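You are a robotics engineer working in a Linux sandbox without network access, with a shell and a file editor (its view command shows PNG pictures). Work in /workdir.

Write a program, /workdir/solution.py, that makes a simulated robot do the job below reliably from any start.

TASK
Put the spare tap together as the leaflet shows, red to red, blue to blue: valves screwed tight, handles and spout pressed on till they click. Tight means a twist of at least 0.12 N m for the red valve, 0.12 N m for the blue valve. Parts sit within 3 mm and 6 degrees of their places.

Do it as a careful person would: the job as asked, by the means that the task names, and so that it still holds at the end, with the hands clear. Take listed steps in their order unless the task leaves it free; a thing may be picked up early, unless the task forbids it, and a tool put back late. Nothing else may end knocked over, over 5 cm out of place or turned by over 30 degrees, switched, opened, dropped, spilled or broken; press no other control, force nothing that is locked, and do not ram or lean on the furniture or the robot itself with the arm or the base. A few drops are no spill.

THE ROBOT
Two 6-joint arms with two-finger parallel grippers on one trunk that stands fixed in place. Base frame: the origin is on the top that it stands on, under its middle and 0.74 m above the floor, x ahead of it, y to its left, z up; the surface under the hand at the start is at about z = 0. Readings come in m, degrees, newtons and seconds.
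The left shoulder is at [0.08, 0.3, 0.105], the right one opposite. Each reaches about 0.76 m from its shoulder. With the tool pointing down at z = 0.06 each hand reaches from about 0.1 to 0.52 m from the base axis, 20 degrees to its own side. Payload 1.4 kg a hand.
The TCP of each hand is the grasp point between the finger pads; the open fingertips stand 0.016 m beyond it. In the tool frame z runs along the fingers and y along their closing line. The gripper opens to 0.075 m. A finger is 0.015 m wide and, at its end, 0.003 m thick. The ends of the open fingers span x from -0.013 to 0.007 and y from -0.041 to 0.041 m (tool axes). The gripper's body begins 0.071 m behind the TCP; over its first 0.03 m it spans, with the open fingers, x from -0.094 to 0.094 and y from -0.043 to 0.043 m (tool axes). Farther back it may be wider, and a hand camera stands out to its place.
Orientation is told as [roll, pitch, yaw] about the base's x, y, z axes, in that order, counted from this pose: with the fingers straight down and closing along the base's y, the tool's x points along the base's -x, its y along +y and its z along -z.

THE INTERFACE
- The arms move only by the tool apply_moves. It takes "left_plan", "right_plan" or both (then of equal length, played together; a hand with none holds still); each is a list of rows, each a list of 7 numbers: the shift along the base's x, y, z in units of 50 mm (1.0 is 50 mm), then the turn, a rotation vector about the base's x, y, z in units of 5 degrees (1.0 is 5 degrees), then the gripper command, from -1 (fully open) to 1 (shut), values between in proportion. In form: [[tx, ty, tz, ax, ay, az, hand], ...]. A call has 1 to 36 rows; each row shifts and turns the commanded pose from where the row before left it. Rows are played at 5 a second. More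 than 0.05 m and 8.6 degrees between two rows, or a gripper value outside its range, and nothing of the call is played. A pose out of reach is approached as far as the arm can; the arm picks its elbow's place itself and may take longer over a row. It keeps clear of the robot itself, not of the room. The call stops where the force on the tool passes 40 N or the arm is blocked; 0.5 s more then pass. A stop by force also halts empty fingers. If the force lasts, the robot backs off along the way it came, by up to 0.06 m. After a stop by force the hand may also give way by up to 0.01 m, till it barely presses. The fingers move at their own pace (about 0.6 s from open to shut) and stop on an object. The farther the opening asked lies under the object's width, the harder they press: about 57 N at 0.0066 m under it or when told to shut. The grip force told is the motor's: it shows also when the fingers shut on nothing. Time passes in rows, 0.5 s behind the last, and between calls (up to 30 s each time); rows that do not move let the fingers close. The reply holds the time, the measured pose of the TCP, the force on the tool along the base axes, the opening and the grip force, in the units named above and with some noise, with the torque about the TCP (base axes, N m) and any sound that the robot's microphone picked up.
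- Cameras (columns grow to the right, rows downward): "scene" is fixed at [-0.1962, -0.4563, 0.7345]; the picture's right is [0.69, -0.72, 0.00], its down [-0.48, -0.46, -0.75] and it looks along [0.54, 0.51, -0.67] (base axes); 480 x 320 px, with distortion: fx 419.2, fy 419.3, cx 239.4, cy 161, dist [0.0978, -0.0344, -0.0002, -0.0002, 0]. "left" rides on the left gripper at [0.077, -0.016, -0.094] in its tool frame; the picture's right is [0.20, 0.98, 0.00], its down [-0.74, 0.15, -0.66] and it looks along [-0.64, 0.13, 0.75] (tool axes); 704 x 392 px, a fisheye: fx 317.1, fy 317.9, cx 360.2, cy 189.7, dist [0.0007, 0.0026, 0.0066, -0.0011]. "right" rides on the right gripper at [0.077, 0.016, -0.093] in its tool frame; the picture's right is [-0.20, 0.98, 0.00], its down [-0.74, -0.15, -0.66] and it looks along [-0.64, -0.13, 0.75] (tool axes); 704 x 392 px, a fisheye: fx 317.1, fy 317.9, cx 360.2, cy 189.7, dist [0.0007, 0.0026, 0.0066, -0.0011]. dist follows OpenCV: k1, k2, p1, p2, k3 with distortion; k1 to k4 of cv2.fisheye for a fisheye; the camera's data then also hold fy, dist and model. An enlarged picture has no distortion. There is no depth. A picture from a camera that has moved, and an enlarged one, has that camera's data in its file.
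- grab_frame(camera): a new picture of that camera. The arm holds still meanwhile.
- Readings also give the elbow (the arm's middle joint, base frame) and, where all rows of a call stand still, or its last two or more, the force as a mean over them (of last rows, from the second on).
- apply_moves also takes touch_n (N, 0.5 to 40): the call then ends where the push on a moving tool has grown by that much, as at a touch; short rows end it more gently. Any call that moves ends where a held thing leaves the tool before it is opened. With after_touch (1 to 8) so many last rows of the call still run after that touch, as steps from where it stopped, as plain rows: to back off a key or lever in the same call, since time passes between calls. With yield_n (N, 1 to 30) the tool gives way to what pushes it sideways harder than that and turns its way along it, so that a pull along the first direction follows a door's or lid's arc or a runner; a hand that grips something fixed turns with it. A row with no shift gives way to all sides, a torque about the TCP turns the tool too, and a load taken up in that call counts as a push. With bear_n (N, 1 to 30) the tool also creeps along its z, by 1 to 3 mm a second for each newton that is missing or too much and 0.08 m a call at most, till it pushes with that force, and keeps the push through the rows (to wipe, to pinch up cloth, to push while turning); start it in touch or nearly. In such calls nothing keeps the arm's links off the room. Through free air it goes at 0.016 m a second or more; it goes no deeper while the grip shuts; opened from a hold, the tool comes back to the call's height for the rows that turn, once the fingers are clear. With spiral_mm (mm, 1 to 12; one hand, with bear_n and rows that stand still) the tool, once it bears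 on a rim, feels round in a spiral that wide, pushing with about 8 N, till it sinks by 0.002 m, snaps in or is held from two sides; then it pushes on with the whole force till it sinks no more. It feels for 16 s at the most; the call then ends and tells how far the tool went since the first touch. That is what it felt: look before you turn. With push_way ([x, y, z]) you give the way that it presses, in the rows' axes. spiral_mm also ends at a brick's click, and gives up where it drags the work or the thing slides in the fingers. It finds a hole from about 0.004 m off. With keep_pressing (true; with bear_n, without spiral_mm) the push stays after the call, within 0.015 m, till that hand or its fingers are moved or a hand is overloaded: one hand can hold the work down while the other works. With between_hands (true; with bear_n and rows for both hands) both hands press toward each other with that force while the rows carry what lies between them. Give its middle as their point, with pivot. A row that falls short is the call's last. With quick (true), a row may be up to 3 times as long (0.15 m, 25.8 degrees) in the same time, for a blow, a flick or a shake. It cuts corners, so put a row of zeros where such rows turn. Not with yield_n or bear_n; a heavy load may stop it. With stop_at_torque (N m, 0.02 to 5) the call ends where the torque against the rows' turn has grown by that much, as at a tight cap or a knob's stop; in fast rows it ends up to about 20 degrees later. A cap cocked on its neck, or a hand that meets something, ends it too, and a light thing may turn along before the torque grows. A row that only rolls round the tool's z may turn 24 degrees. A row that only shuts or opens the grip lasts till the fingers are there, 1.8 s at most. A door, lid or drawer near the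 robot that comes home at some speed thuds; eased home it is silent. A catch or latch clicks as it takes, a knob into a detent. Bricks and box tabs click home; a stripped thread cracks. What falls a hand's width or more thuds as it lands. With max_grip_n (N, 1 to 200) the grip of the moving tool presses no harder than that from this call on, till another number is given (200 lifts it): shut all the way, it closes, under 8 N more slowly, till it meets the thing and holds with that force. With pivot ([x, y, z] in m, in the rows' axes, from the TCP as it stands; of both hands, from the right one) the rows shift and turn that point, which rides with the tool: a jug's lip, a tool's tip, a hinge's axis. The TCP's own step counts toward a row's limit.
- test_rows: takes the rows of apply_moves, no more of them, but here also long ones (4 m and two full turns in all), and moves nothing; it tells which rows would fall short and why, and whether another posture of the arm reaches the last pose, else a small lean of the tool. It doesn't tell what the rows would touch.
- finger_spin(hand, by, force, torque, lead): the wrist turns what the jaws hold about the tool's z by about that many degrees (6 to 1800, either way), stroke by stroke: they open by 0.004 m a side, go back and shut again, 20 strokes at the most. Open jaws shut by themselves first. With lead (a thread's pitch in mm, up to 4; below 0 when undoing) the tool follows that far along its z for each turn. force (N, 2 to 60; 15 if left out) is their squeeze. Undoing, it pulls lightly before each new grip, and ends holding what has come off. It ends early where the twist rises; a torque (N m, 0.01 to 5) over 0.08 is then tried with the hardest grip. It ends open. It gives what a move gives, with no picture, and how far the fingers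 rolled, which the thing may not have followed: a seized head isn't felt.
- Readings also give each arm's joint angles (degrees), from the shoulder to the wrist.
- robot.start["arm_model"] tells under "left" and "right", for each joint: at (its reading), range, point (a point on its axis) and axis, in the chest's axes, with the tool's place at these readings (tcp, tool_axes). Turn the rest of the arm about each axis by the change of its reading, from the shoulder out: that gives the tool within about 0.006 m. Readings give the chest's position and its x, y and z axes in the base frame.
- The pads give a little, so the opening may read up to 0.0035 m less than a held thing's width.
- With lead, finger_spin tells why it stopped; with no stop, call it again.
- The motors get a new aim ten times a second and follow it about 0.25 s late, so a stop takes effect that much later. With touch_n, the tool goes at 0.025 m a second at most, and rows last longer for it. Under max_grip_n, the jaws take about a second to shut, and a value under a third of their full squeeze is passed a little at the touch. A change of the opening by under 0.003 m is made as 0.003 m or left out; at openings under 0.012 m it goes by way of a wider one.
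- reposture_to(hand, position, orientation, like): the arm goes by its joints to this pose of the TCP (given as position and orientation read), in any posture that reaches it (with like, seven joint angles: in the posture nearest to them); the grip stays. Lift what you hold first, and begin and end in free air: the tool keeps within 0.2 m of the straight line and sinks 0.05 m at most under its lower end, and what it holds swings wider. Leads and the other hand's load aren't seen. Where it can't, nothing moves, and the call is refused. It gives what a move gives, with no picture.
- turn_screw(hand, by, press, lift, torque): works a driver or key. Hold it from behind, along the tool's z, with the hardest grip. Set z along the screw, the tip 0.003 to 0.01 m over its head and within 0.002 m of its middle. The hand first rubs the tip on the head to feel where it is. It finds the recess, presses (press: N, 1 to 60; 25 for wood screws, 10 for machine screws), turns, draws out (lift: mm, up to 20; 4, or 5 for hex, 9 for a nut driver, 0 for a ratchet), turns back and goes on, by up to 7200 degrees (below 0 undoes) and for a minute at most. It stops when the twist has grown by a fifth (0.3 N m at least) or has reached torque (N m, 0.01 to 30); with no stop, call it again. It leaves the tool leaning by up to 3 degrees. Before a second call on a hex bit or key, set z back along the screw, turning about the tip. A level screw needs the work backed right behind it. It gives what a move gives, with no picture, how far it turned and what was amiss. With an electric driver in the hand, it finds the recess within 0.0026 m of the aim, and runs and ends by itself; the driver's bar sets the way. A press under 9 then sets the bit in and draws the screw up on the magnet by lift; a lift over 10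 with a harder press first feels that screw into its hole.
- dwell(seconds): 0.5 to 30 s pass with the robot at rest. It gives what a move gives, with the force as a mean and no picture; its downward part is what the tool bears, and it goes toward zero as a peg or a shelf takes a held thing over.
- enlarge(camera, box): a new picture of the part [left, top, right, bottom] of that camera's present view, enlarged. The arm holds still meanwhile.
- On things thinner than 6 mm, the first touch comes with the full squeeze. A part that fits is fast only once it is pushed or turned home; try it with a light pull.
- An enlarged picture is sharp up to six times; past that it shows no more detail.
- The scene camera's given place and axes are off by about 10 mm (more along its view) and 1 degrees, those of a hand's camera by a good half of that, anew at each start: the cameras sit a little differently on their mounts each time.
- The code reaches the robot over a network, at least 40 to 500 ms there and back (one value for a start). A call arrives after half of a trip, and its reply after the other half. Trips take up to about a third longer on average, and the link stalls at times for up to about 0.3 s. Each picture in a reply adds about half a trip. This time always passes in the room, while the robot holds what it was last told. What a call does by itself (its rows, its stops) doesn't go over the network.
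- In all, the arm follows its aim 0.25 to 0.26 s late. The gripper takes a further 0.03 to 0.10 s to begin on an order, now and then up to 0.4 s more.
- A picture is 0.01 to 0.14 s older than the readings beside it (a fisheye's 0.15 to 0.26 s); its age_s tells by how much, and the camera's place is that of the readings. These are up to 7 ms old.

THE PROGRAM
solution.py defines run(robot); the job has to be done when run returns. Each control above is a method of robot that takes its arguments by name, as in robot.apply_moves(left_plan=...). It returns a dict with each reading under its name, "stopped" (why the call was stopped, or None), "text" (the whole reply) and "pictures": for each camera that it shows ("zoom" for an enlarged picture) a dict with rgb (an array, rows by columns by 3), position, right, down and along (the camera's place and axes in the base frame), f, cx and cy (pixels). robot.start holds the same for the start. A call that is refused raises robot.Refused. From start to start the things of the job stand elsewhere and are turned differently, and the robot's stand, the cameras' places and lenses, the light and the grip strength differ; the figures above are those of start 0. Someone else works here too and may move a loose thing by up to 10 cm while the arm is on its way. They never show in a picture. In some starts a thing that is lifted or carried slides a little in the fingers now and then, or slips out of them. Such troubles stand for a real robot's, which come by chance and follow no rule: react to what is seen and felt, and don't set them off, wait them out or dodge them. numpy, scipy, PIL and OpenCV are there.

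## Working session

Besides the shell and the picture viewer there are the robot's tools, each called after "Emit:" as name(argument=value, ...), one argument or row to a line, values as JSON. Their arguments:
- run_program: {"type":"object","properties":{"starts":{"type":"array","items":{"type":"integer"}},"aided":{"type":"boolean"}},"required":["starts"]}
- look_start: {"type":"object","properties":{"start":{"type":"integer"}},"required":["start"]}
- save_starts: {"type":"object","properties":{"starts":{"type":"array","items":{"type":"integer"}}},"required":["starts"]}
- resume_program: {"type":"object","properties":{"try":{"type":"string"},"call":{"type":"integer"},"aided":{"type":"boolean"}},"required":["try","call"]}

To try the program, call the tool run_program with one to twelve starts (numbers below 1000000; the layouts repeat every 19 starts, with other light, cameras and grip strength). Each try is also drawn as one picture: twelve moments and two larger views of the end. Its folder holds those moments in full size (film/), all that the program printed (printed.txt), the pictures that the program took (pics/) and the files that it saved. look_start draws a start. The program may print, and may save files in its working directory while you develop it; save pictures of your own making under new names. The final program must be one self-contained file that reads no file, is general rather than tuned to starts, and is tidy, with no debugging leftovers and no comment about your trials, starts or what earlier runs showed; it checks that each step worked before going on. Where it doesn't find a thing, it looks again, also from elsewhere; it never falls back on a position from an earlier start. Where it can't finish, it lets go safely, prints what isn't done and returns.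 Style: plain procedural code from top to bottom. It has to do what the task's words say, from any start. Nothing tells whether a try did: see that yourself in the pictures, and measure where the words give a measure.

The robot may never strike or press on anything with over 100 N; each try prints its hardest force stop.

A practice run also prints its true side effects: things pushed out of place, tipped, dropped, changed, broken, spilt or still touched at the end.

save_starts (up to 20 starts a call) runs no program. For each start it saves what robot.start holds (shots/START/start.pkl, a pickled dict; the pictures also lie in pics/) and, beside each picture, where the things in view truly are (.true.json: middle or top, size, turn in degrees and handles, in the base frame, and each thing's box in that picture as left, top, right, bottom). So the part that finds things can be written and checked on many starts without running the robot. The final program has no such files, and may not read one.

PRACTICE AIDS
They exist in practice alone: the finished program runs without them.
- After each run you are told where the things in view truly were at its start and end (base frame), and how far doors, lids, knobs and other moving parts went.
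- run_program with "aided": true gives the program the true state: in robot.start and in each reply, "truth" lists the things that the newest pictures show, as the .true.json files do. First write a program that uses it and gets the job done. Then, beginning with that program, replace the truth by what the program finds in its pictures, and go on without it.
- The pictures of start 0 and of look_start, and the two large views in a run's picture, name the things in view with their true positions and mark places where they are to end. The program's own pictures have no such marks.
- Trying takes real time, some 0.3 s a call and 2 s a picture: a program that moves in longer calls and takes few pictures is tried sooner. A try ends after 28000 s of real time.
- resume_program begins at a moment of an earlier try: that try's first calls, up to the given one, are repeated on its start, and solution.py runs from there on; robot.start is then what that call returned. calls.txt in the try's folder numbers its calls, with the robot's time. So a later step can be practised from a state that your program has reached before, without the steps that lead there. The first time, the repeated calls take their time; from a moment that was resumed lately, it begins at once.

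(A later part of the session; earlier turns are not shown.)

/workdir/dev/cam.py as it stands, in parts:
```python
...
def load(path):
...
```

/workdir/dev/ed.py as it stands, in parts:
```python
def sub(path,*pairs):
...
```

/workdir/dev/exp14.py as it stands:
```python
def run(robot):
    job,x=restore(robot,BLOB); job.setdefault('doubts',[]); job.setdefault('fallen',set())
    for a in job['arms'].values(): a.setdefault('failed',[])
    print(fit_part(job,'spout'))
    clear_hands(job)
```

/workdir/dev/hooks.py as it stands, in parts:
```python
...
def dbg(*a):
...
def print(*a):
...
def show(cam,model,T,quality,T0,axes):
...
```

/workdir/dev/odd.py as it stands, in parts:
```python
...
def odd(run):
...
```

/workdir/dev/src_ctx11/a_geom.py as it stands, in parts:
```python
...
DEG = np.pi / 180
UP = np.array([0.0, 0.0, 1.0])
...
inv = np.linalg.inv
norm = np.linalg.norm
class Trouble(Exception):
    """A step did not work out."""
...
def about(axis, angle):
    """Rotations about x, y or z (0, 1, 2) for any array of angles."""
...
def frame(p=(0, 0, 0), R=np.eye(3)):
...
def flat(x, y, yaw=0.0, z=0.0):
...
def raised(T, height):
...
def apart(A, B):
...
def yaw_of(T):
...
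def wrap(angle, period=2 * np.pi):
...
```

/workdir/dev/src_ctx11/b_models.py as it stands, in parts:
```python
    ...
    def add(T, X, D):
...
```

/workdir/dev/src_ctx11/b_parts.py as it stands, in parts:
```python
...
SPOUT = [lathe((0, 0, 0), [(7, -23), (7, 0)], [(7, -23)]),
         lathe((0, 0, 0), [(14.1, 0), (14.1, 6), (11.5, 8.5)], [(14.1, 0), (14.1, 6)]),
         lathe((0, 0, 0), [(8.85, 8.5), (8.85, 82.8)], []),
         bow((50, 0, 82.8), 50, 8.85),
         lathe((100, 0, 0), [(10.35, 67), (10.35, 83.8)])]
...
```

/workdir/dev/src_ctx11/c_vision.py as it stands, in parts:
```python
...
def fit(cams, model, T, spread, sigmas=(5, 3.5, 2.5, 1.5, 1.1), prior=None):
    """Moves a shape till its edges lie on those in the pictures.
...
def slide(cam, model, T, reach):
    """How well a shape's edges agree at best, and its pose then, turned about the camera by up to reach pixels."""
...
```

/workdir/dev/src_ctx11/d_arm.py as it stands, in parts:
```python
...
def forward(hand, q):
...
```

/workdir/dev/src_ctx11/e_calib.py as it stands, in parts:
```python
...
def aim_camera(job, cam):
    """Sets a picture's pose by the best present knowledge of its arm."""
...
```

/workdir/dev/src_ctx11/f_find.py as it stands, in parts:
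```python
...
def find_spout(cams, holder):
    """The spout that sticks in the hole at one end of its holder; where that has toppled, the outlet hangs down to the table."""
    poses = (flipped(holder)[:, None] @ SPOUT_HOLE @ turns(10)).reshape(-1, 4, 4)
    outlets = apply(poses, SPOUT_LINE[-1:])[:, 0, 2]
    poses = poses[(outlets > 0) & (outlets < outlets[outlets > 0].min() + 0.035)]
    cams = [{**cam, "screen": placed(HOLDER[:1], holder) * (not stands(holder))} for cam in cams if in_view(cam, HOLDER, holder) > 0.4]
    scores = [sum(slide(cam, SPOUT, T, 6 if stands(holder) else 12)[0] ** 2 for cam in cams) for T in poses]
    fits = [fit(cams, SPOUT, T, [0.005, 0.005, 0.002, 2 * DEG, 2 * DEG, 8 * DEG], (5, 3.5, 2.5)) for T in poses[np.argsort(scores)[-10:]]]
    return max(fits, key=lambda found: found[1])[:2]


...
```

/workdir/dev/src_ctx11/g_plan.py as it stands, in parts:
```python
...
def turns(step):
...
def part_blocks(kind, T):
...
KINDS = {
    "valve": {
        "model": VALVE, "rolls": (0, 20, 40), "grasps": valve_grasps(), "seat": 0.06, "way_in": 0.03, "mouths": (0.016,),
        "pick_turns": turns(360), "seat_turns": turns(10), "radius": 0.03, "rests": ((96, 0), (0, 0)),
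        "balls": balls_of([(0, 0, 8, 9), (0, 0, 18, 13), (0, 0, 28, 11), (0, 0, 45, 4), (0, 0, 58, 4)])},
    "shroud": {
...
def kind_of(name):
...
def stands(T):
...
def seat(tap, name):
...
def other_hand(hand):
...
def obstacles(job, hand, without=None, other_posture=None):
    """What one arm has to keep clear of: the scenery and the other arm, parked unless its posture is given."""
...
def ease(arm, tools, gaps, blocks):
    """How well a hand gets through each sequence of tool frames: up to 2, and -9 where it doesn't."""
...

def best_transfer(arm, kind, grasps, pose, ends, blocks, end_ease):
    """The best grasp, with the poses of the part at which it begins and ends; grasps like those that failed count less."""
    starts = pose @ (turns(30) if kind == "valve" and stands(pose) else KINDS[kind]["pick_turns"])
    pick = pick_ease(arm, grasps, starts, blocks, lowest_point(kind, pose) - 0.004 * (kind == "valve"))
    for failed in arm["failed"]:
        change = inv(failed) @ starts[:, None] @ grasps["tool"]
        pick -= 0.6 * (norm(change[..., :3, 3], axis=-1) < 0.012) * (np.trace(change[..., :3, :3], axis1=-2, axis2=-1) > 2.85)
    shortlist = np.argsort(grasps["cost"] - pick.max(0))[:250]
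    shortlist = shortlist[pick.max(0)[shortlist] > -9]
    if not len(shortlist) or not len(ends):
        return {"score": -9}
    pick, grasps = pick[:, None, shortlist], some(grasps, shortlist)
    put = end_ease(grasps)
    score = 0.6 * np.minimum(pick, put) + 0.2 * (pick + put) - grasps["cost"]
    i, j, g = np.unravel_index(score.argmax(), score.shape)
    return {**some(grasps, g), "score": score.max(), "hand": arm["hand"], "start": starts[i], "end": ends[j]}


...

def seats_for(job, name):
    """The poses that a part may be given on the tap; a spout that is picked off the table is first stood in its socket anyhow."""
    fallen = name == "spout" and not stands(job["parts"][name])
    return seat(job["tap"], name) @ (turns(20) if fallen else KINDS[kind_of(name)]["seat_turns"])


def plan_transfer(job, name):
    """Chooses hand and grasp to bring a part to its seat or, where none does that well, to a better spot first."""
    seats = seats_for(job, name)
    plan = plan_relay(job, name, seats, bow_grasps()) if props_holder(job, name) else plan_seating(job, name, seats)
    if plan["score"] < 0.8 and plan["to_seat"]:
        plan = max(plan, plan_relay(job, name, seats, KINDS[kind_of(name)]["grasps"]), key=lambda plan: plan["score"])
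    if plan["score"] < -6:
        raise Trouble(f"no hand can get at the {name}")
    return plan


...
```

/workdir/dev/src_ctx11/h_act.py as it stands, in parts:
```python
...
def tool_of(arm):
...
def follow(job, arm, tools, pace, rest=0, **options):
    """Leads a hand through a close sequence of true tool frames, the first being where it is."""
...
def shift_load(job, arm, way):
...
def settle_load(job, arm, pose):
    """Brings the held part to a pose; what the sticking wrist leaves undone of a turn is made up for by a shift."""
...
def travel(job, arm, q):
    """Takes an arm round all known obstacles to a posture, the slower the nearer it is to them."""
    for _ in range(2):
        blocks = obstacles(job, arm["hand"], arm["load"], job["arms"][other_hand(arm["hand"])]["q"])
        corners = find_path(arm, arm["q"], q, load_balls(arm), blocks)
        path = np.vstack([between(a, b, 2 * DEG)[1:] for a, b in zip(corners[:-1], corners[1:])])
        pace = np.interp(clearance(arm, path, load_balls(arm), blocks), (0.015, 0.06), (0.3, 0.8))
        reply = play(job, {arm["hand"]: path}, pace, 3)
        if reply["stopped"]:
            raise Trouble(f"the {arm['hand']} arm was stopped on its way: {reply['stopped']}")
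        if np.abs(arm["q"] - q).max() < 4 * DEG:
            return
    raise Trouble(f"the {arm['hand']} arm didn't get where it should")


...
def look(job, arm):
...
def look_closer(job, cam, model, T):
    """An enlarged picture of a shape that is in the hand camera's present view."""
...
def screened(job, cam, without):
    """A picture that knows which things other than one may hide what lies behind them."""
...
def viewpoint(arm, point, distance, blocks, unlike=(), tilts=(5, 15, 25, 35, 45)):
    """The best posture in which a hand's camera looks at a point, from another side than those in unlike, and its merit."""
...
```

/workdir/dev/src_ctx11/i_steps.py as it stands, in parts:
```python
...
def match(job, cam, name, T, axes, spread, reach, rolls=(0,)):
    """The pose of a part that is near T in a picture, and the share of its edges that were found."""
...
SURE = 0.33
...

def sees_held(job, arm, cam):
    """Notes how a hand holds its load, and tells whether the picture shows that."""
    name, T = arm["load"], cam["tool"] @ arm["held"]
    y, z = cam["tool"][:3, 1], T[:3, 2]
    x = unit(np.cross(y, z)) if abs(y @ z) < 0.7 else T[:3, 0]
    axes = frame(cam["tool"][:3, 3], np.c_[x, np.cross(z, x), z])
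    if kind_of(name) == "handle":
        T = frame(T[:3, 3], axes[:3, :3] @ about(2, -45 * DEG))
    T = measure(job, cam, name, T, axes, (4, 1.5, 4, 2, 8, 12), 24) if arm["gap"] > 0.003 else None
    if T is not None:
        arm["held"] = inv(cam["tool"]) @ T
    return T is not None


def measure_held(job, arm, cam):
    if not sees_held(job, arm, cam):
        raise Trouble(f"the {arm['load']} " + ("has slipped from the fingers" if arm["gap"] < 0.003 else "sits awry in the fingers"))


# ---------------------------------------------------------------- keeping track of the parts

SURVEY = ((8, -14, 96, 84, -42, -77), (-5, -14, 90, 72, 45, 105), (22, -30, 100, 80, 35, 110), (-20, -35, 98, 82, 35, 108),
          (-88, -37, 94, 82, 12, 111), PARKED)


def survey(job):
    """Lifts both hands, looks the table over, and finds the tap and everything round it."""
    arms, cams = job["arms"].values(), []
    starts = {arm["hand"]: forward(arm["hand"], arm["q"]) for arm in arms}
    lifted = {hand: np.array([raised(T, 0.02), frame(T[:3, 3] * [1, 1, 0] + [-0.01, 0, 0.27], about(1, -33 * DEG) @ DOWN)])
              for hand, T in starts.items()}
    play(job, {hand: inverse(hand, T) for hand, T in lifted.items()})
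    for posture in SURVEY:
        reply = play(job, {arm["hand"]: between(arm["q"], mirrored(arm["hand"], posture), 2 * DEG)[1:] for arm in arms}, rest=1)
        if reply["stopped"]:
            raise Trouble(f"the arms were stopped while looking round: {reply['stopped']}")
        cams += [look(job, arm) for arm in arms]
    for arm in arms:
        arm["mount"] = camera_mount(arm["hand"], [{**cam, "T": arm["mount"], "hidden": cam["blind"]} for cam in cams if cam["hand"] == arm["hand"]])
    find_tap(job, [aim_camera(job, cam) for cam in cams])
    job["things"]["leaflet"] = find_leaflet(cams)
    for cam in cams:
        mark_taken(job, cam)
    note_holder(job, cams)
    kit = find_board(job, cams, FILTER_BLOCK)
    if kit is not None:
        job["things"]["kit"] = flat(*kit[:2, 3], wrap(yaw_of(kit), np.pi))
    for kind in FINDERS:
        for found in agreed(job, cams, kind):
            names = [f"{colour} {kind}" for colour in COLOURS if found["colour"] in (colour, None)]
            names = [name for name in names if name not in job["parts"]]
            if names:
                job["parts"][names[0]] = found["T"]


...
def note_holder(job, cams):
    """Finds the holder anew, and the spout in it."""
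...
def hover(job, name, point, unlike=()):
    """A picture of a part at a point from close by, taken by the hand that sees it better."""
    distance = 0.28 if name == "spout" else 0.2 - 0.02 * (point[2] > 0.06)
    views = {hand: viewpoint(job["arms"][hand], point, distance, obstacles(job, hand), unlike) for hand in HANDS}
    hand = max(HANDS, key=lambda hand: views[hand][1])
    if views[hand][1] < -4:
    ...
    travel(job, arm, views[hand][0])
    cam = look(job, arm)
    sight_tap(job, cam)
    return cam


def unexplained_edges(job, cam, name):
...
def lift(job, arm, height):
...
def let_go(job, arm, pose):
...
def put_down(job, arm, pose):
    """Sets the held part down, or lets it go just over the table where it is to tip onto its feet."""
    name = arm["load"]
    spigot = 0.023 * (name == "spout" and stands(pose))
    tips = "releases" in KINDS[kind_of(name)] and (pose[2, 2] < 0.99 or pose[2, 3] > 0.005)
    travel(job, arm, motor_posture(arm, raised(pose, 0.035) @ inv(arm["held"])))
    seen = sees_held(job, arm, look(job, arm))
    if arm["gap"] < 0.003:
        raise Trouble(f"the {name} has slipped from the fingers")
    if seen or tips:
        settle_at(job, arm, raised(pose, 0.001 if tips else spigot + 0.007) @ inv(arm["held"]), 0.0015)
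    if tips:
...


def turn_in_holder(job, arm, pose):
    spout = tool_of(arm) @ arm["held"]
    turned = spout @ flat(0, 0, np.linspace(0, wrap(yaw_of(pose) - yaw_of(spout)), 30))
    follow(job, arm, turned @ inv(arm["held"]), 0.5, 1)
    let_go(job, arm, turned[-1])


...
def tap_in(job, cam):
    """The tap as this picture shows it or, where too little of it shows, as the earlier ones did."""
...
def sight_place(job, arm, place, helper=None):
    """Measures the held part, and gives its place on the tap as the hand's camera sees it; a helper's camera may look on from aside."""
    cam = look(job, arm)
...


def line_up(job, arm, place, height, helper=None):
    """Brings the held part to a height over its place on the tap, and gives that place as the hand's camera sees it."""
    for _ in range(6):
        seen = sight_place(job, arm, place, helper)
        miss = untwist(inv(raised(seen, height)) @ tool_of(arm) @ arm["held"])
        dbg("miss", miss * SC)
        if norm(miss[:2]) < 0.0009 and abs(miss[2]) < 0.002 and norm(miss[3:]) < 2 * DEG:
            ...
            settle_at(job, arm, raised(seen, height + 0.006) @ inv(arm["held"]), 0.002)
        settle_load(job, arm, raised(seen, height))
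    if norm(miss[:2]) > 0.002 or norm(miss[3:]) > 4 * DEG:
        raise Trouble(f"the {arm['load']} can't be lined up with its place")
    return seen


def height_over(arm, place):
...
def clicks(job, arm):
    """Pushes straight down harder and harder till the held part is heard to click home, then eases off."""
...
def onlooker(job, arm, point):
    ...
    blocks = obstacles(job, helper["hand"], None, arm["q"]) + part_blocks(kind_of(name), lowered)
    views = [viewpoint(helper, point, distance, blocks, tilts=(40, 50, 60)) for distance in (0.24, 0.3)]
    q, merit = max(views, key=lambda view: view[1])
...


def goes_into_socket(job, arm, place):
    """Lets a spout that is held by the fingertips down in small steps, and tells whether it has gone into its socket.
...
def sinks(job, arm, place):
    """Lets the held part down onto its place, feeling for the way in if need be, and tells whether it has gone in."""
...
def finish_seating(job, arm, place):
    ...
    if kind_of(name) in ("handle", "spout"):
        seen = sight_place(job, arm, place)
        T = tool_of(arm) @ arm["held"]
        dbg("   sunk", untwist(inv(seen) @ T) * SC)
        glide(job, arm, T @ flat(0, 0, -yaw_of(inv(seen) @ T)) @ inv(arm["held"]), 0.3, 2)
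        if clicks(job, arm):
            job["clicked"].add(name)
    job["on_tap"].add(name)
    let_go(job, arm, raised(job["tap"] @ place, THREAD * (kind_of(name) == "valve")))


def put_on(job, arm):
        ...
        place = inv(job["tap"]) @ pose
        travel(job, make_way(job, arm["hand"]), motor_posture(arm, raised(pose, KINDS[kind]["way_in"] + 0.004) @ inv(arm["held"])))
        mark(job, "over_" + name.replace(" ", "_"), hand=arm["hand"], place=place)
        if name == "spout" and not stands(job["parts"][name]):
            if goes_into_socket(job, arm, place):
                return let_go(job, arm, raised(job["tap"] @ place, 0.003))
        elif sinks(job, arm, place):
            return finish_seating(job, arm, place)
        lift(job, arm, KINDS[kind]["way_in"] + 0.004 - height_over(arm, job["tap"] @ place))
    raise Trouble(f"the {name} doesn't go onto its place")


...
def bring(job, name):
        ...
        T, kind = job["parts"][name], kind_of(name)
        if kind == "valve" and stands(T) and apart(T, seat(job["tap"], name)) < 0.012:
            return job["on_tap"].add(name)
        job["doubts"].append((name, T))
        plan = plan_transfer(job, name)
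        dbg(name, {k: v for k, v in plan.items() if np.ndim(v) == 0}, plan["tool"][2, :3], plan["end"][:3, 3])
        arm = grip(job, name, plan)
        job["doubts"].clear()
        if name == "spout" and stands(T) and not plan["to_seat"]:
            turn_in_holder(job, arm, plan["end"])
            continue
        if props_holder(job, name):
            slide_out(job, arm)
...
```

View /workdir/v/a.jpg

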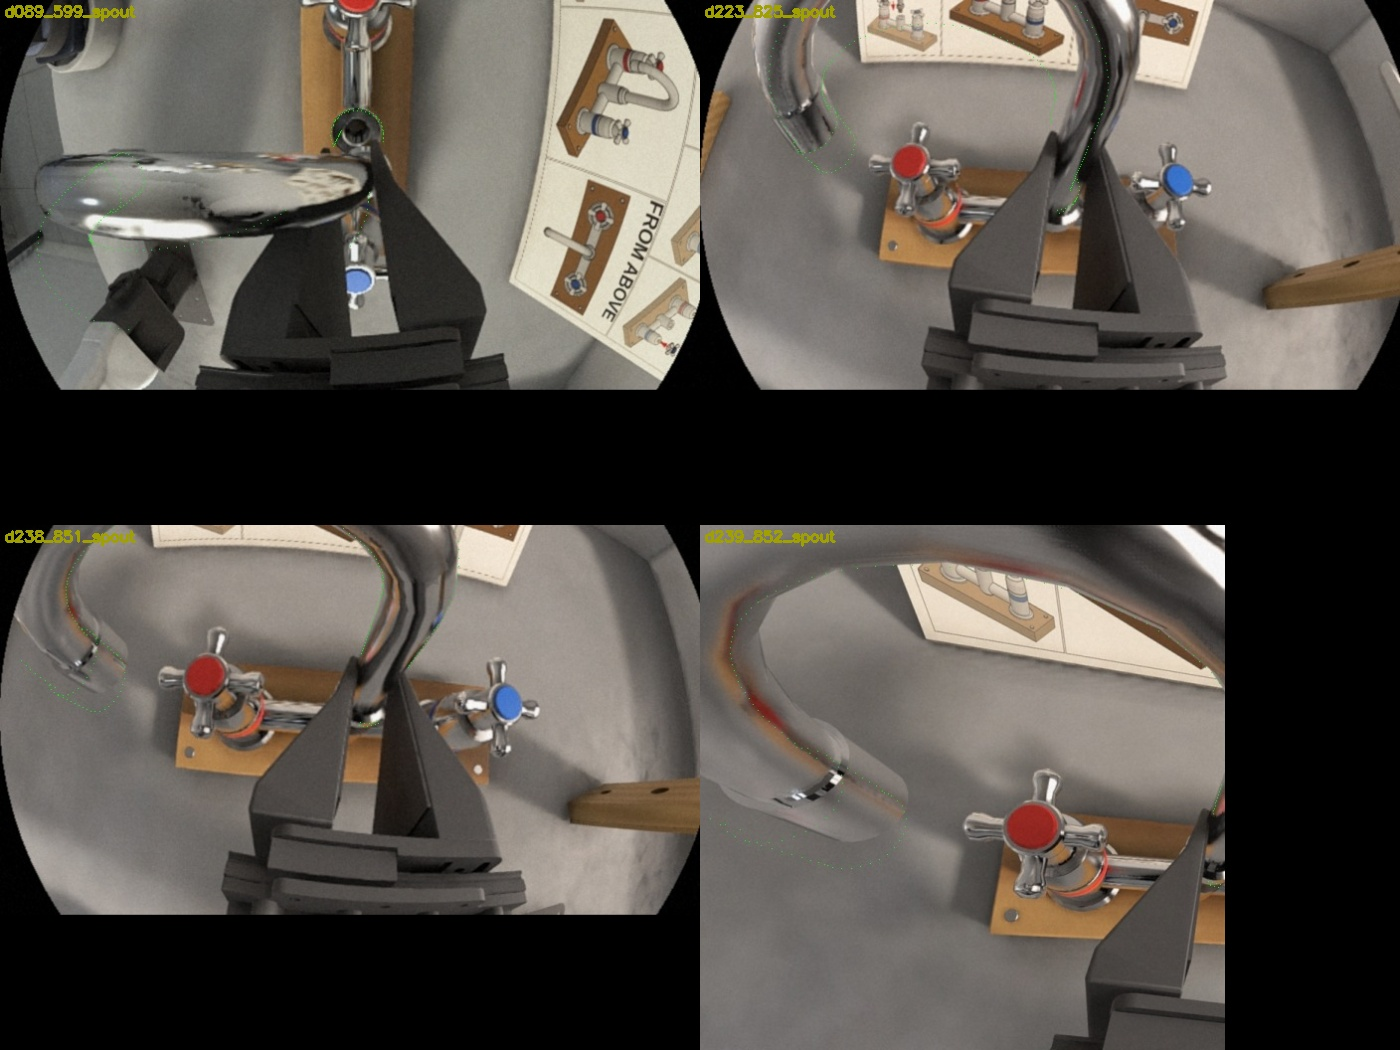

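```bash
cd /workdir; awk '/d189 /{p=1} /lined up/{exit} p' runs/042_start41/log.txt | grep "tap\|miss" | cut -c1-110; echo; grep -h "^spout {" runs/0{24,25,29,33,34,35,36,37,38,39}_*/log.txt 2>/dev/null | sed -E -e "s/.*'cost': ([0-9.]{1,4})[0-9]*, 'seats': (\w+), 'score': (-?[0-9.]{1,4})[0-9]*, 'hand': '(\w+)', 'to_seat': (\w+)\}/\1 \3 \4 \5/" | cut -c1-70 | head -50; sed -n 1,200p src/e_calib.py | grep -n "def calibrate" -B32 -A32 | cut -c1-170
```

```text
   d189 fit tap q=0.67 n=235 moved [ 0.2 -0.5  0.8 -0.2 -0.1 -0. ]
miss [-0.05 -1.09  7.67 -0.38  1.83  0.6 ]
   d192 fit tap q=0.65 n=257 moved [-0.3 -0.1  0.4  0.3 -1.  -0.2]
miss [-1.65 -0.89  0.32  0.42 -0.74  0.2 ]
   d195 fit tap q=0.65 n=249 moved [-0.4  0.4 -0.5 -1.1  0.3  0.2]
miss [ 1.85  2.2   1.02 -1.57  1.27 -0.34]
   d198 fit tap q=0.66 n=253 moved [ 0.1 -0.1  0.8  0.3 -1.  -0.1]
miss [-1.62 -2.25 -1.98  1.42 -1.79  0.39]
   d201 fit tap q=0.65 n=243 moved [ 0.3  0.8 -1.  -0.7 -0.2  0.3]
miss [ 0.99  2.54  2.06 -0.97  0.84 -0.47]
   d204 fit tap q=0.65 n=256 moved [ 0.4 -0.3  0.6 -0.1 -1.2 -0. ]
miss [-5.27 -3.2   0.72 -0.73 -0.76 -0.22]

0.07 1.83 right True [ 0.34  0.   -0.94] [0.29 0.08 0.08]
0.07 1.92 left True [ 0.34  0.   -0.94] [0.23 0.03 0.08]
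0.71 0.65 left False [ 0.  0. -1.] [0.33 0.08 0.03]
0.12 1.31 left False [ 0.34  0.   -0.94] [0.32 0.08 0.03]
0.31 0.93 left True [ 0.42  0.   -0.91] [0.3  0.28 0.08]
0.12 1.37 right False [ 0.34  0.   -0.94] [ 0.35 -0.09  0.03]
0.07 1.70 left True [ 0.34  0.   -0.94] [0.28 0.13 0.08]
0.07 1.92 right True [ 0.34  0.   -0.94] [0.29 0.03 0.08]
0.07 1.92 left True [ 0.34  0.   -0.94] [0.29 0.09 0.08]
0.07 1.84 left True [ 0.34  0.   -0.94] [0.24 0.14 0.08]
0.12 1.87 left True [ 0.34  0.   -0.94] [0.24 0.14 0.08]
0.07 1.92 right True [ 0.34  0.   -0.94] [ 0.28 -0.02  0.08]
0.12 1.62 right True [ 0.34  0.   -0.94] [ 0.29 -0.12  0.08]
0.3 1.34 right True [ 0.5   0.   -0.87] [0.23 0.19 0.08]
0.07 1.60 left True [ 0.34  0.   -0.94] [0.3  0.18 0.08]
0.07 1.92 right True [ 0.34  0.   -0.94] [ 0.29 -0.13  0.08]
0.21 1.78 right True [ 0.42  0.   -0.91] [ 0.29 -0.13  0.08]
0.07 1.72 right True [ 0.34  0.   -0.94] [ 0.29 -0.13  0.08]
0.12 1.39 right True [ 0.34  0.   -0.94] [ 0.29 -0.13  0.08]
0.07 1.92 right True [ 0.34  0.   -0.94] [ 0.29 -0.13  0.08]
0.07 1.21 right False [ 0.34  0.   -0.94] [ 0.35 -0.    0.03]
0.07 1.64 left True [ 0.34  0.   -0.94] [0.29 0.18 0.08]
0.07 1.92 left True [ 0.34  0.   -0.94] [0.23 0.13 0.08]
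0.12 1.85 left True [ 0.34  0.   -0.94] [0.29 0.13 0.08]
0.07 1.82 left True [ 0.34  0.   -0.94] [0.25 0.08 0.08]
0.07 1.92 right True [ 0.34  0.   -0.94] [ 0.29 -0.02  0.08]
0.13 0.5 right False [0. 1. 0.] [ 0.48 -0.55  0.01]
1.0 0.65 right True [ 0.82  0.   -0.57] [ 0.29 -0.11  0.08]
0.3 1.31 right True [ 0.5   0.   -0.87] [ 0.29 -0.11  0.08]
0.13 0.5 right False [0. 1. 0.] [ 0.36 -0.56  0.01]
1.0 0.78 right True [ 0.77  0.   -0.64] [ 0.29 -0.11  0.08]
1.0 0.81 right True [ 0.71  0.   -0.71] [ 0.29 -0.11  0.08]
1.0 1.0 right True [ 0.71  0.   -0.71] [ 0.29 -0.11  0.08]
1.0 0.5 right False [-0.87  0.    0.5 ] [ 0.36 -0.56  0.01]
1.0 0.67 right True [ 0.77  0.   -0.64] [ 0.29 -0.11  0.08]
0.12 1.87 right True [ 0.34  0.   -0.94] [ 0.29 -0.11  0.08]
27-def true_tool(hand, errors, q, slack):
28-    return forward(hand, q + deflection(hand, errors, q, slack)) @ twist(errors[11:])
29-
30-
31-def motor_posture(arm, T):
32-    """What the motors have to read for the hand to be truly at T, play left aside."""
33-    q = inverse(arm["hand"], T @ inv(twist(arm["errors"][11:])))
34-    guess = q - deflection(arm["hand"], arm["errors"], q, 0)
35-    return q - deflection(arm["hand"], arm["errors"], guess, 0)
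36-
37-
38-def camera_mount(hand, cams):
39-    """The camera's true seat on the hand, from the open fingers in pictures whose poses are in the tool frame."""
40-    model = finger_edges(hand, OPEN)
41-    X, D = edges_in(cams[0], model, np.eye(4), 7)
42-    n = with_normals(cams[0], np.eye(4), X, D)[1]
43-    steps = np.arange(-24, 24.1, 1.2) * MM
44-    shifts = np.stack(np.meshgrid(steps, steps, steps), -1).reshape(-1, 3)
45-    shifts = shifts[norm(shifts, axis=1) < 0.03]
46-    uv = project(cams[0], X + shifts[:, None])
47-    score = np.mean([edge_scores(cam, uv, n, 1.5).mean(1) for cam in cams], 0) - 100 * (shifts ** 2).sum(1)
48-    T = frame(shifts[score.argmax()])
49-    T = fit(cams, model, T, [0.01] * 3 + [0.4 * DEG] * 3, (3, 2, 1.5, 1.1), prior=np.eye(4))[0]
50-    return inv(T) @ cams[0]["T"]
51-
52-
53-def note_sighting(job, cam, T, H):
54-    arm = job["arms"][cam["hand"]]
55-    weight = np.linalg.cholesky(inv(inv(0.3 * H + np.eye(6)) + SIGHTING_NOISE)).T
56-    arm["sightings"].append((cam["q"], cam["slack"], inv(T) @ cam["tool"], weight))
57-
58-
59:def calibrate(job):
60-    """Finds the tap's place and both arms' errors that explain all sightings of the tap."""
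61-    arms, n = list(job["arms"].values()), len(USUAL_ERRORS)
62-    seen = [[np.array(column) for column in zip(*arm["sightings"])] for arm in arms]
63-
64-    def misfits(x):
65-        out = [x[3:]]
66-        for arm, sightings, scaled in zip(arms, seen, x[3:].reshape(2, n)):
67-            if sightings:
68-                q, slack, tool_from_tap, weight = sightings
69-                tool = true_tool(arm["hand"], USUAL_ERRORS + scaled * ERROR_SPREAD, q, slack)
70-                misfit = weight @ untwist(tool_from_tap @ inv(tool) @ flat(*x[:3]))[..., None]
71-                out.append((misfit / (1 + (misfit ** 2).sum(1, keepdims=True) / 20) ** 0.4).ravel())
72-        return np.concatenate(out)
73-
74-    x = np.r_[job["tap"][:2, 3], yaw_of(job["tap"]), np.ravel([(a["errors"] - USUAL_ERRORS) / ERROR_SPREAD for a in arms])]
75-    x = least_squares(misfits, x, x_scale=np.r_[0.01, 0.01, 0.02, np.ones(2 * n)], max_nfev=25, ftol=1e-4).x
76-    change, job["tap"] = flat(*x[:3]) @ inv(job["tap"]), flat(*x[:3])
77-    for poses in (job["parts"], job["things"]):
78-        poses.update({name: change @ T for name, T in poses.items()})
79-    for arm, scaled in zip(arms, x[3:].reshape(2, n)):
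80-        arm["errors"] = USUAL_ERRORS + scaled * ERROR_SPREAD
81-
82-
83-def aim_camera(job, cam):
84-    """Sets a picture's pose by the best present knowledge of its arm."""
85-    arm = job["arms"][cam["hand"]]
86-    cam["tool"] = true_tool(cam["hand"], arm["errors"], cam["q"], cam["slack"])
87-    cam["T"] = cam["tool"] @ arm["mount"]
88-    cam["hidden"] = cam["blind"] | hand_mask(cam, cam["tool"], cam["gap"])
89-    return cam
90-
91-
```

```bash
cd /workdir; grep -n "didn't get\|#729\|#72[4-8]" runs/042_start41/log.txt | cut -c1-520; grep -c "out of reach" runs/0{24,25,29,39}_*/log.txt | tr '\n' ' '; sed -n 1,58p src/d_arm.py; grep -n "class " -A2 src/*.py; grep -n "clicked" src/*.py dev/*.py | cut -c1-140
```

```text
251:!! spout: the right arm didn't get where it should
252:   #729 right {} F [-0.5, 0.2, -1.1] gap 0.0461 | right hand out of reach, approached as far as the arm can: row 18 (row 18: joint 4 at its end (1 is at the shoulder); short by 0.004 m and 2.0 degrees)
476:!! spout: the right arm didn't get where it should
runs/024_start0/log.txt:0 runs/024_start1/log.txt:2 runs/024_start2/log.txt:1 runs/024_start4/log.txt:0 runs/024_start5/log.txt:0 runs/024_start6/log.txt:0 runs/025_start10/log.txt:0 runs/025_start11/log.txt:2 runs/025_start6/log.txt:4 runs/025_start7/log.txt:0 runs/025_start8/log.txt:0 runs/025_start9/log.txt:1 runs/029_start31/log.txt:4 runs/029_start32/log.txt:1 runs/029_start33/log.txt:0 runs/029_start34/log.txt:2 runs/029_start35/log.txt:1 runs/029_start36/log.txt:0 runs/029_start37/log.txt:0 runs/039_start3/log.txt:1 runs/039_start39/log.txt:0 runs/039_start41/log.txt:0 # ---------------------------------------------------------------- the arms

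DOWN = np.diag([-1.0, 1.0, -1.0])
UPPER_ARM, FOREARM, FOREARM_BEND, WRIST_LINK = 0.264, 0.2523, 13.75 * DEG, 0.074
WRIST_TO_TCP = np.array([0.0436, 0.0, 0.1665])
# Joints: heading, shoulder, elbow, wrist pitch, wrist sway, roll.
LOWEST = np.array([-140, -60, 30, -86, -84, -116]) * DEG
HIGHEST = np.array([140, 110, 160, 87, 84, 116]) * DEG
OPEN = 0.075


def arm_base(hand):
    return np.array([0.06, 0.3 * SIDE[hand], 0.0])


def chain(hand, q):
    """Shoulder, elbow, wrist pitch joint and tool frame for any array of postures."""
    heading, a, b, c, sway, roll = np.moveaxis(q, -1, 0)
    out = np.stack([np.cos(heading), np.sin(heading), 0 * heading], -1)

    def link(length, lean):
        return length * (out * np.sin(lean)[..., None] + UP * np.cos(lean)[..., None])

    shoulder = arm_base(hand) + 0.02 * out + 0.105 * UP
    elbow = shoulder + link(UPPER_ARM, a)
    wrist = elbow + link(FOREARM, a + b - FOREARM_BEND)
    R = about(2, heading) @ about(1, a + b + c - np.pi) @ about(0, sway) @ DOWN @ about(2, roll)
    return shoulder, elbow, wrist, frame(wrist + link(WRIST_LINK, a + b + c) + R @ WRIST_TO_TCP, R)


def forward(hand, q):
    return chain(hand, q)[3]


def inverse(hand, T):
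    """Postures for any array of tool frames; the elbow comes out straight where they are too far."""
    R = T[..., :3, :3]
    W = T[..., :3, 3] - R @ WRIST_TO_TCP - arm_base(hand)
    heading = np.arctan2(W[..., 1], W[..., 0])
    A = about(2, -heading) @ R
    x, z = A[..., 0], A[..., 2]
    lean = wrap(np.arctan2(z[..., 0], z[..., 2]) - 2.0) + 2.0
    u = np.hypot(W[..., 0], W[..., 1]) - 0.02 - WRIST_LINK * np.sin(lean)
    v = W[..., 2] - 0.105 - WRIST_LINK * np.cos(lean)
    bend = np.arccos(np.clip((u * u + v * v - UPPER_ARM ** 2 - FOREARM ** 2) / (2 * UPPER_ARM * FOREARM), -1, 1))
    a = np.arctan2(u, v) - np.arctan2(FOREARM * np.sin(bend), UPPER_ARM + FOREARM * np.cos(bend))
    x0 = -about(1, lean - np.pi)[..., 0]
    roll = np.arctan2((np.cross(x0, x) * z).sum(-1), (x0 * x).sum(-1))
    b = bend + FOREARM_BEND
    return np.stack([heading, a, b, lean - a - b, np.arcsin(np.clip(z[..., 1], -1, 1)), roll], -1)


def within_limits(q):
    return np.clip(q, LOWEST + 4 * DEG, HIGHEST - 4 * DEG)


def joint_room(q):
    return np.minimum(q - LOWEST, HIGHEST - q).min(-1)
src/a_geom.py:17:class Trouble(Exception):
src/a_geom.py-18-    """A step did not work out."""
src/a_geom.py-19-
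--
src/a_geom.py:21:class Lost(Trouble):
src/a_geom.py-22-    """A part was searched for everywhere in vain."""
src/a_geom.py-23-
src/h_act.py:9:    job = {"robot": robot, "arms": {}, "things": {}, "parts": {}, "on_tap": set(), "clicked": set(), "fallen": set(), "doubts
src/i_steps.py:631:            job["clicked"].add(name)
src/i_steps.py:723:    down = abs(off[2]) < 0.003 if kind == "shroud" else name in job["clicked"] and abs(off[2]) < 0.007
src/i_steps.py:799:            job["clicked"].discard(name)
dev/best_024.py:1311:    job = {"robot": robot, "arms": {}, "things": {}, "parts": {}, "on_tap": set(), "clicked": set()}
dev/best_024.py:1873:            job["clicked"].add(name)
dev/best_024.py:1963:    return (kind == "shroud" or name in job["clicked"]) and (np.abs(off) < np.r_[0.005, 0.005, 0.003, [4.5 * DEG] * 3])
dev/best_024.py:2012:            job["clicked"].discard(name)
dev/best_025.py:1328:    job = {"robot": robot, "arms": {}, "things": {}, "parts": {}, "on_tap": set(), "clicked": set()}
dev/best_025.py:1908:            job["clicked"].add(name)
dev/best_025.py:1998:    return (kind == "shroud" or name in job["clicked"]) and (np.abs(off) < np.r_[0.005, 0.005, 0.003, [4.5 * DEG] * 3])
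dev/best_025.py:2047:            job["clicked"].discard(name)
dev/best_033.py:1429:    job = {"robot": robot, "arms": {}, "things": {}, "parts": {}, "on_tap": set(), "clicked": set(), "fallen": set()}
dev/best_033.py:2139:            job["clicked"].add(name)
dev/best_033.py:2225:    down = abs(off[2]) < 0.003 if kind == "shroud" else name in job["clicked"] and abs(off[2]) < 0.007
dev/best_033.py:2295:            job["clicked"].discard(name)
```

```bash
cd /workdir; ls runs/042_start41 | grep -v "^d[0-9]" | head -20; head -3 runs/042_start41/calls.txt | cut -c1-300; grep -n -E "^(27[4-9]|28[0-2]|72[3-9])\b" runs/042_start41/calls.txt | cut -c1-330
```

```text
calls.txt
dev.pkl
film
film.png
log.txt
pics
printed.txt
solution.py
state_lined_lying.pkl
state_over_spout.pkl
1 1.6 s apply_moves
2 5.1 s apply_moves
3 5.3 s grab_frame
274:274 670.7 s grab_frame
275:275 672.1 s enlarge
276:276 678.9 s apply_moves
277:277 679.1 s grab_frame
278:278 680.1 s enlarge
279:279 682.5 s apply_moves
280:280 685.0 s apply_moves
281:281 685.2 s grab_frame
282:282 685.7 s enlarge
723:723 1434.4 s apply_moves
724:724 1435.7 s apply_moves
725:725 1444.1 s apply_moves
726:726 1451.1 s apply_moves
727:727 1453.0 s apply_moves
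728:728 1460.9 s apply_moves
729:729 1465.2 s apply_moves
```

```bash
cd /workdir; cat > /tmp/e1.py <<'EOF'
exec(open('dev/ed.py').read())
sub('a_geom.py', '''class Lost(Trouble):''', '''class Unsure(Trouble):
    """The pictures don't show well enough where a held part is."""


class Lost(Trouble):''')
sub('h_act.py', '"clicked": set()', '"pressed": {}',
'''            return
    raise Trouble(f"the {arm['hand']} arm didn't get where it should")''',
'''            return
        dbg("travel missed", arm["q"] / DEG, q / DEG, [c / DEG for c in corners], reply[arm["hand"] + "_joint angles"])
    raise Trouble(f"the {arm['hand']} arm didn't get where it should")''')
sub('f_find.py', '''    scores = [sum(slide(cam, SPOUT, T, 6 if stands(holder) else 12)[0] ** 2 for cam in cams) for T in poses]
    fits =''', '''    return spout_among(cams, poses, 6 if stands(holder) else 12)


def spout_among(cams, poses, reach):
    """The spout's best fit near any of these poses, and its quality."""
    scores = [sum(slide(cam, SPOUT, T, reach)[0] ** 2 for cam in cams) for T in poses]
    fits =''')
sub('g_plan.py', '''def best_transfer(''', '''def turning_ease(arm, grasps, pose, ends, blocks):
    """For each end and each grasp: how well the hand gets round with a spout that is turned in its hole."""
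    angles = wrap(yaw_of(ends) - yaw_of(pose))[:, None] * np.linspace(0, 1, 8)
    return ease(arm, (pose @ flat(0, 0, angles))[:, None] @ grasps["tool"][:, None], grasps["width"], blocks)


def best_transfer(''',
'''    put = end_ease(grasps)
''', '''    put = end_ease(grasps)
    if kind == "spout" and stands(pose) and apart(pose, ends[0]) < 0.012:
        put = np.minimum(put, turning_ease(arm, grasps, pose, ends, blocks))
''',
'''def seats_for(job, name):
    """The poses that a part may be given on the tap; a spout that is picked off the table is first stood in its socket anyhow."""
    fallen = name == "spout" and not stands(job["parts"][name])
    return seat(job["tap"], name) @ (turns(20) if fallen else KINDS[kind_of(name)]["seat_turns"])


def plan_transfer(job, name):
    """Chooses hand and grasp to bring a part to its seat or, where none does that well, to a better spot first."""
''', '''def seats_for(job, name, awkward=False):
    """The poses that a part may be given on the tap; a spout that has fallen or is held awkwardly is first stood in its socket anyhow."""
    anyhow = name == "spout" and (awkward or not stands(job["parts"][name]))
    return seat(job["tap"], name) @ (turns(20) if anyhow else KINDS[kind_of(name)]["seat_turns"])


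def plan_transfer(job, name, locked=False):
    """Chooses hand and grasp to bring a part to its seat or, where none does that well, to a better spot first."""
''',
'''    if plan["score"] < 0.8 and plan["to_seat"]:''', '''    if plan["score"] < 0.8 and plan["to_seat"] and not locked:''')
sub('i_steps.py', '''def sees_held(job, arm, cam):
    """Notes how a hand holds its load, and tells whether the picture shows that."""
    name, T = arm["load"], cam["tool"] @ arm["held"]
''', '''def swung(job, cam, tool, held):
    """A held spout may have swung about the fingers' closing line: gives the pose that agrees best with a picture."""
    pads, tried = frame([0, 0, 0.005]), []
    for angle in (0, -12, 12, -24, 24, -36, 36):
        T = tool @ pads @ frame(R=about(1, angle * DEG)) @ inv(pads) @ held
        tried.append((match(job, cam, "spout", T, T, (4, 4, 4, 3, 3, 3), 20)[1] - 0.04 * (angle != 0), T))
        if tried[-1][0] > 0.46:
            break
    return max(tried, key=lambda pair: pair[0])[1]


def sees_held(job, arm, cam):
    """Notes how a hand holds its load, and tells whether the picture shows that."""
    name = arm["load"]
    if arm["gap"] < 0.003:
        raise Trouble(f"the {name} has slipped from the fingers")
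    T = swung(job, cam, cam["tool"], arm["held"]) if name == "spout" else cam["tool"] @ arm["held"]
''',
'''(4, 1.5, 4, 2, 8, 12), 24) if arm["gap"] > 0.003 else None
''', '''(4, 1.5, 4, 2, 8, 12), 24)
''',
'''        raise Trouble(f"the {arm['load']} " + ("has slipped from the fingers" if arm["gap"] < 0.003 else "sits awry in the fingers"))
''', '''        raise Unsure(f"the {arm['load']} sits awry in the fingers")
''',
'''        note_holder(job, cams)
        return [job["parts"][name]] if name in job["parts"] else []
''', '''        note_holder(job, cams)
        in_socket, quality = spout_among([screened(job, cam, name) for cam in cams], raised(seat(job["tap"], name), 0.002) @ turns(10), 8)
        dbg("in socket?", quality)
        return [in_socket] * int(quality > 0.45) + ([job["parts"][name]] if name in job["parts"] else [])
''',
'''    seen = sees_held(job, arm, look(job, arm))
    if arm["gap"] < 0.003:
        raise Trouble(f"the {name} has slipped from the fingers")
    if seen or tips:
''', '''    if sees_held(job, arm, look(job, arm)) or tips:
''',
'''def turn_in_holder(job, arm, pose):
    spout = tool_of(arm) @ arm["held"]
    turned = spout @ flat(0, 0, np.linspace(0, wrap(yaw_of(pose) - yaw_of(spout)), 30))
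    follow(job, arm, turned @ inv(arm["held"]), 0.5, 1)
    let_go(job, arm, turned[-1])
''', '''def turn_in_hole(job, arm, pose):
    """Turns the held spout, which stands in its holder or socket, till it points as a pose does."""
    sees_held(job, arm, look(job, arm))
    spout = tool_of(arm) @ arm["held"]
    angles = np.linspace(0, wrap(yaw_of(pose) - yaw_of(spout)), 30)
    follow(job, arm, flat(*spout[:2, 3], angles) @ inv(flat(*spout[:2, 3])) @ tool_of(arm), 0.5, 2)
''',
'''    measure_held(job, arm, cam)
    if helper is not None:
        from_camera, aside = inv(cam["T"]) @ tap, look(job, helper)
        sighted = tap_in(job, aside)
        tap = aim_camera(job, cam)["T"] @ from_camera
        aside["T"] = tap @ inv(sighted) @ aside["T"]
        name, T = arm["load"], cam["tool"] @ arm["held"]
        model, T = KINDS[kind_of(name)]["model"], match(job, aside, name, T, T, (3, 3, 3, 2, 2, 2), 12)[0]
        views = [screened(job, view, name) for view in (cam, aside, {**look_closer(job, aside, model, T), "T": aside["T"]})]
        T, quality, _ = fit(views, model, T, [0.003] * 3 + [2 * DEG] * 3, (7, 5, 3.5, 2.5, 1.5, 1.1))
        show(views[2], model, T, quality, cam["tool"] @ arm["held"], cam["tool"] @ arm["held"])
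        show(views[0], model, T, quality, cam["tool"] @ arm["held"], cam["tool"] @ arm["held"])
        if quality > SURE:
            arm["held"] = inv(cam["tool"]) @ T
    return tap @ place
''', '''    if helper is not None and arm["gap"] > 0.003:
        from_camera, aside = inv(cam["T"]) @ tap, look(job, helper)
        sighted = tap_in(job, aside)
        tap = aim_camera(job, cam)["T"] @ from_camera
        aside["T"] = tap @ inv(sighted) @ aside["T"]
        T = swung(job, aside, cam["tool"], arm["held"])
        starts = T, match(job, aside, "spout", T, T, (3, 3, 3, 2, 2, 2), 16)[0]
        views = [screened(job, view, "spout") for view in (cam, aside, {**look_closer(job, aside, SPOUT, starts[1]), "T": aside["T"]})]
        T, quality, _ = max((fit(views, SPOUT, T, [0.003] * 3 + [2 * DEG] * 3, (7, 5, 3.5, 2.5, 1.5, 1.1)) for T in starts), key=lambda found: found[1])
        show(views[2], SPOUT, T, quality, cam["tool"] @ arm["held"], cam["tool"] @ arm["held"])
        show(views[0], SPOUT, T, quality, cam["tool"] @ arm["held"], cam["tool"] @ arm["held"])
        if quality > 0.4:
            arm["held"] = inv(cam["tool"]) @ T
            return tap @ place
    measure_held(job, arm, cam)
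    return tap @ place
''',
'''    """Measures the held part, and gives its place on the tap as the hand's camera sees it; a helper's camera may look on from aside."""''',
'''    """Measures the held part, and gives its place on the tap as the hand's camera sees it; a helper may look at a spout from aside."""''',
'''    """Brings the held part to a height over its place on the tap, and gives that place as the hand's camera sees it."""
    for _ in range(6):
''', '''    """Brings the held part to a height over its place on the tap, and gives that place as the hand's camera sees it.

    The joints' play makes small steps overshoot, so the later ones are cut short."""
    for step in range(6):
''',
'''        settle_load(job, arm, raised(seen, height))
    if norm(miss[:2]) > 0.002 or norm(miss[3:]) > 4 * DEG:
        raise Trouble(f"the {arm['load']} can't be lined up with its place")
''', '''        if step > 1 and norm(miss[:2]) < 0.0035 and norm(miss[3:]) < 2.5 * DEG:
            shift_load(job, arm, 0.65 * (raised(seen, height) - tool_of(arm) @ arm["held"])[:3, 3])
        else:
            settle_load(job, arm, raised(seen, height))
    if norm(miss[:2]) > 0.0035 or norm(miss[3:]) > 4 * DEG:
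        raise Unsure(f"the {arm['load']} can't be lined up with its place")
''',
'''tilts=(40, 50, 60)) for distance in (0.24, 0.3)]''', '''tilts=(30, 40, 50, 60, 70)) for distance in (0.24, 0.3, 0.37)]''',
'''    if arm["gap"] < 0.003:
        raise Trouble(f"the {name} has slipped from the fingers")
    return height_over(arm, seen) < rim
''', '''    if arm["gap"] < 0.003:
        raise Trouble(f"the {name} has slipped from the fingers")
    return height_over(arm, seen) < rim
''',
'''        seen = sight_place(job, arm, place)
        T = tool_of(arm) @ arm["held"]
        dbg("   sunk",''', '''        cam = look(job, arm)
        seen = tap_in(job, cam) @ place
        sees_held(job, arm, cam)
        T = tool_of(arm) @ arm["held"]
        dbg("   sunk",''',
'''        if clicks(job, arm):
            job["clicked"].add(name)
''', '''        job["pressed"][name] = clicks(job, arm)
''',
'''    name = arm["load"]
    kind = kind_of(name)
    for _ in range(3):
        seats = seats_for(job, name)
''', '''    name = arm["load"]
    kind, way_in = kind_of(name), KINDS[kind_of(name)]["way_in"] + 0.004
    job["pressed"].pop(name, None)
    for attempt in range(3):
        seats = seats_for(job, name, attempt > 0 or arm["held"][2, 2] > -0.82)
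''',
'''raised(pose, KINDS[kind]["way_in"] + 0.004) @ inv(arm["held"])))''', '''raised(pose, way_in) @ inv(arm["held"])))''',
'''        if name == "spout" and not stands(job["parts"][name]):
            if goes_into_socket(job, arm, place):
                return let_go(job, arm, raised(job["tap"] @ place, 0.003))
        elif sinks(job, arm, place):
            return finish_seating(job, arm, place)
        lift(job, arm, KINDS[kind]["way_in"] + 0.004 - height_over(arm, job["tap"] @ place))
''', '''        try:
            if name == "spout" and len(seats) > 1:
                if goes_into_socket(job, arm, place):
                    return let_go(job, arm, raised(job["tap"] @ place, 0.003))
            elif sinks(job, arm, place):
                return finish_seating(job, arm, place)
        except Unsure as trouble:
            print(f"{name}: {trouble}")
        shift_load(job, arm, UP * (way_in - height_over(arm, job["tap"] @ place)))
''',
'''name in job["clicked"] and abs''', '''job["pressed"].get(name) and abs''',
'''        if kind == "valve" and stands(T) and apart(T, seat(job["tap"], name)) < 0.012:
            return job["on_tap"].add(name)
        job["doubts"].append((name, T))
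        plan = plan_transfer(job, name)
''', '''        in_place = stands(T) and apart(T, seat(job["tap"], name)) < 0.012
        if kind == "valve" and in_place:
            return job["on_tap"].add(name)
        locked = in_place and name in job["pressed"]
        job["doubts"].append((name, T))
        plan = plan_transfer(job, name, locked)
''',
'''        if name == "spout" and stands(T) and not plan["to_seat"]:
            turn_in_holder(job, arm, plan["end"])
            continue
''', '''        if name == "spout" and stands(T) and not locked and (in_place or not plan["to_seat"]):
            turn_in_hole(job, arm, plan["end"])
            if plan["to_seat"]:
                return finish_seating(job, arm, inv(job["tap"]) @ plan["end"])
            let_go(job, arm, tool_of(arm) @ arm["held"])
            continue
''',
'''            job["clicked"].discard(name)
''', '')
EOF
cat dev/ed.py; python3 /tmp/e1.py && sed -i "s/job.setdefault('fallen',set())/job.setdefault('fallen',set()); job.setdefault('pressed',{})/" dev/exp14.py && dev/build.sh dev/exp14.py runs/032_start12/state_tossed_spout.pkl; cat dev/odd.py | head -50; grep -n "def flat" -A6 src/a_geom.py
```

```text
def sub(path,*pairs):
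    p='/workdir/src/'+path; s=open(p).read()
    for a,b in zip(pairs[::2],pairs[1::2]):
        assert s.count(a)==1,(s.count(a),a); s=s.replace(a,b)
    open(p,'w').write(s)
exec(open('dev/env.py').read())
def odd(run):
    job,cams,near,truth=pickle.load(open(f'/workdir/runs/{run}/odd.pkl','rb'))
    for c in cams+[c for n in near for c in n[1:]]:
        prepare(c,c['cast']); aim_camera(job,c); mark_taken(job,c)
    return job,cams,near,truth
RUNS=sorted(d.split('/')[-2] for d in glob.glob('/workdir/runs/*/odd.pkl'))
def bright(im): return np.clip(im[:,:,::-1]*(110/max(np.median(im),40))**.6,0,255).astype(np.uint8)
def tile(ims,cols):
    ims=ims+[ims[0]*0]*(-len(ims)%cols); cv2.imwrite('/workdir/v/a.jpg',np.vstack([np.hstack(ims[i:i+cols]) for i in range(0,len(ims),cols)]))
63:def flat(x, y, yaw=0.0, z=0.0):
64-    return frame(np.stack(np.broadcast_arrays(x, y, z), -1), about(2, yaw))
65-
66-
67-def apply(T, X):
68-    X = np.asarray(X, float)
69-    if T.ndim == 2:
```

```bash
cd /workdir; cat dev/env.py; cat dev/t18.py | head -30; cat > dev/t60.py <<'EOF'
exec(open('dev/odd.py').read())
import time
job,x,n=pickle.load(open('runs/042_start41/state_over_spout.pkl','rb'))
job['pressed']={}
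arm=job['arms'][x['hand']]; helper=job['arms'][other_hand(x['hand'])]
print(n,x['hand'])
point=(job['tap']@x['place'])[:3,3]+0.02*UP
lowered = raised(tool_of(arm) @ arm["held"], -0.032)
blocks = obstacles(job, helper["hand"], None, arm["q"]) + part_blocks('spout', lowered)
for d in (.24,.3,.37,.45):
    q,m=viewpoint(helper, point, d, blocks, tilts=(30,40,50,60,70)); print(d,m,None if q is None else (forward(helper['hand'],q)@helper['mount'])[:3,3]-point)
EOF
python3 dev/t60.py
```

```text
import glob
for f in sorted(glob.glob('/workdir/src/*.py'))+['/workdir/dev/util.py']: exec(compile(open(f).read(),f,'exec'))
exec(open('dev/env.py').read())
def true_job(s):
    job,cams,tr=pickle.load(open(f'/workdir/v/survey{s}.pkl','rb')); job['parts']={}; job['things']={}
    d={t['name']:t for t in tr}; P=lambda t,o=0:flat(*t['centre'][:2],(t['yaw']+o)*DEG)
    for a in job['arms'].values(): a['errors'][0]=0; a['q']=np.array([-58,-38,103,82,24,111])*DEG*([1]*6 if a['hand']=='right' else [-1,1,1,1,-1,-1])
    return job
def seen_job(s):
    import os
    f=f'v/seen{s}.pkl'
    if os.path.exists(f):
        j=pickle.load(open(f,'rb'))
        for a in j['arms'].values(): a['failed']=[]
        return j
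    job,cams,tr=survey(s); job['things']=th={}; job['parts']=p={}
    th['leaflet']=find_leaflet(cams)
    for c in cams: mark_taken(job,c)
    T=find_board(job,cams,HOLDER)
    if T is not None: th['holder']=T; p['spout']=find_spout(cams,T)[0]
    T=find_board(job,cams,FILTER_BLOCK); th['kit']=flat(*T[:2,3],wrap(yaw_of(T),np.pi))
    for k in('valve','handle','shroud'):
        for i,f_ in enumerate(agreed(job,cams,k)[:2]): p[(f_['colour'] or COLOURS[i])+' '+k]=f_['T']
    for a in job['arms'].values(): a['q']=np.array([-58,-38,103,82,24,111])*DEG*([1]*6 if a['hand']=='right' else [-1,1,1,1,-1,-1])
    pickle.dump(job,open(f,'wb')); return job
if __name__=='__main__':
  for s in map(int,sys.argv[1:]) if sys.argv[1:] else sorted(SURVEYS):
    job=seen_job(s); o=[]; t0=time.time()
    for n in [c+' '+k for k in('valve','shroud','handle') for c in COLOURS]+['spout']:
        if n not in job['parts']: o.append('missing'); continue
        txt=''
        for it in range(3):
881 left
0.24 -10.509648997439282 [ 0.09 -0.17  0.16]
0.3 -0.802303142837659 [-0.14 -0.25  0.1 ]
0.37 -13.19957443531089 [-0.23  0.    0.28]
0.45 -9 None
```

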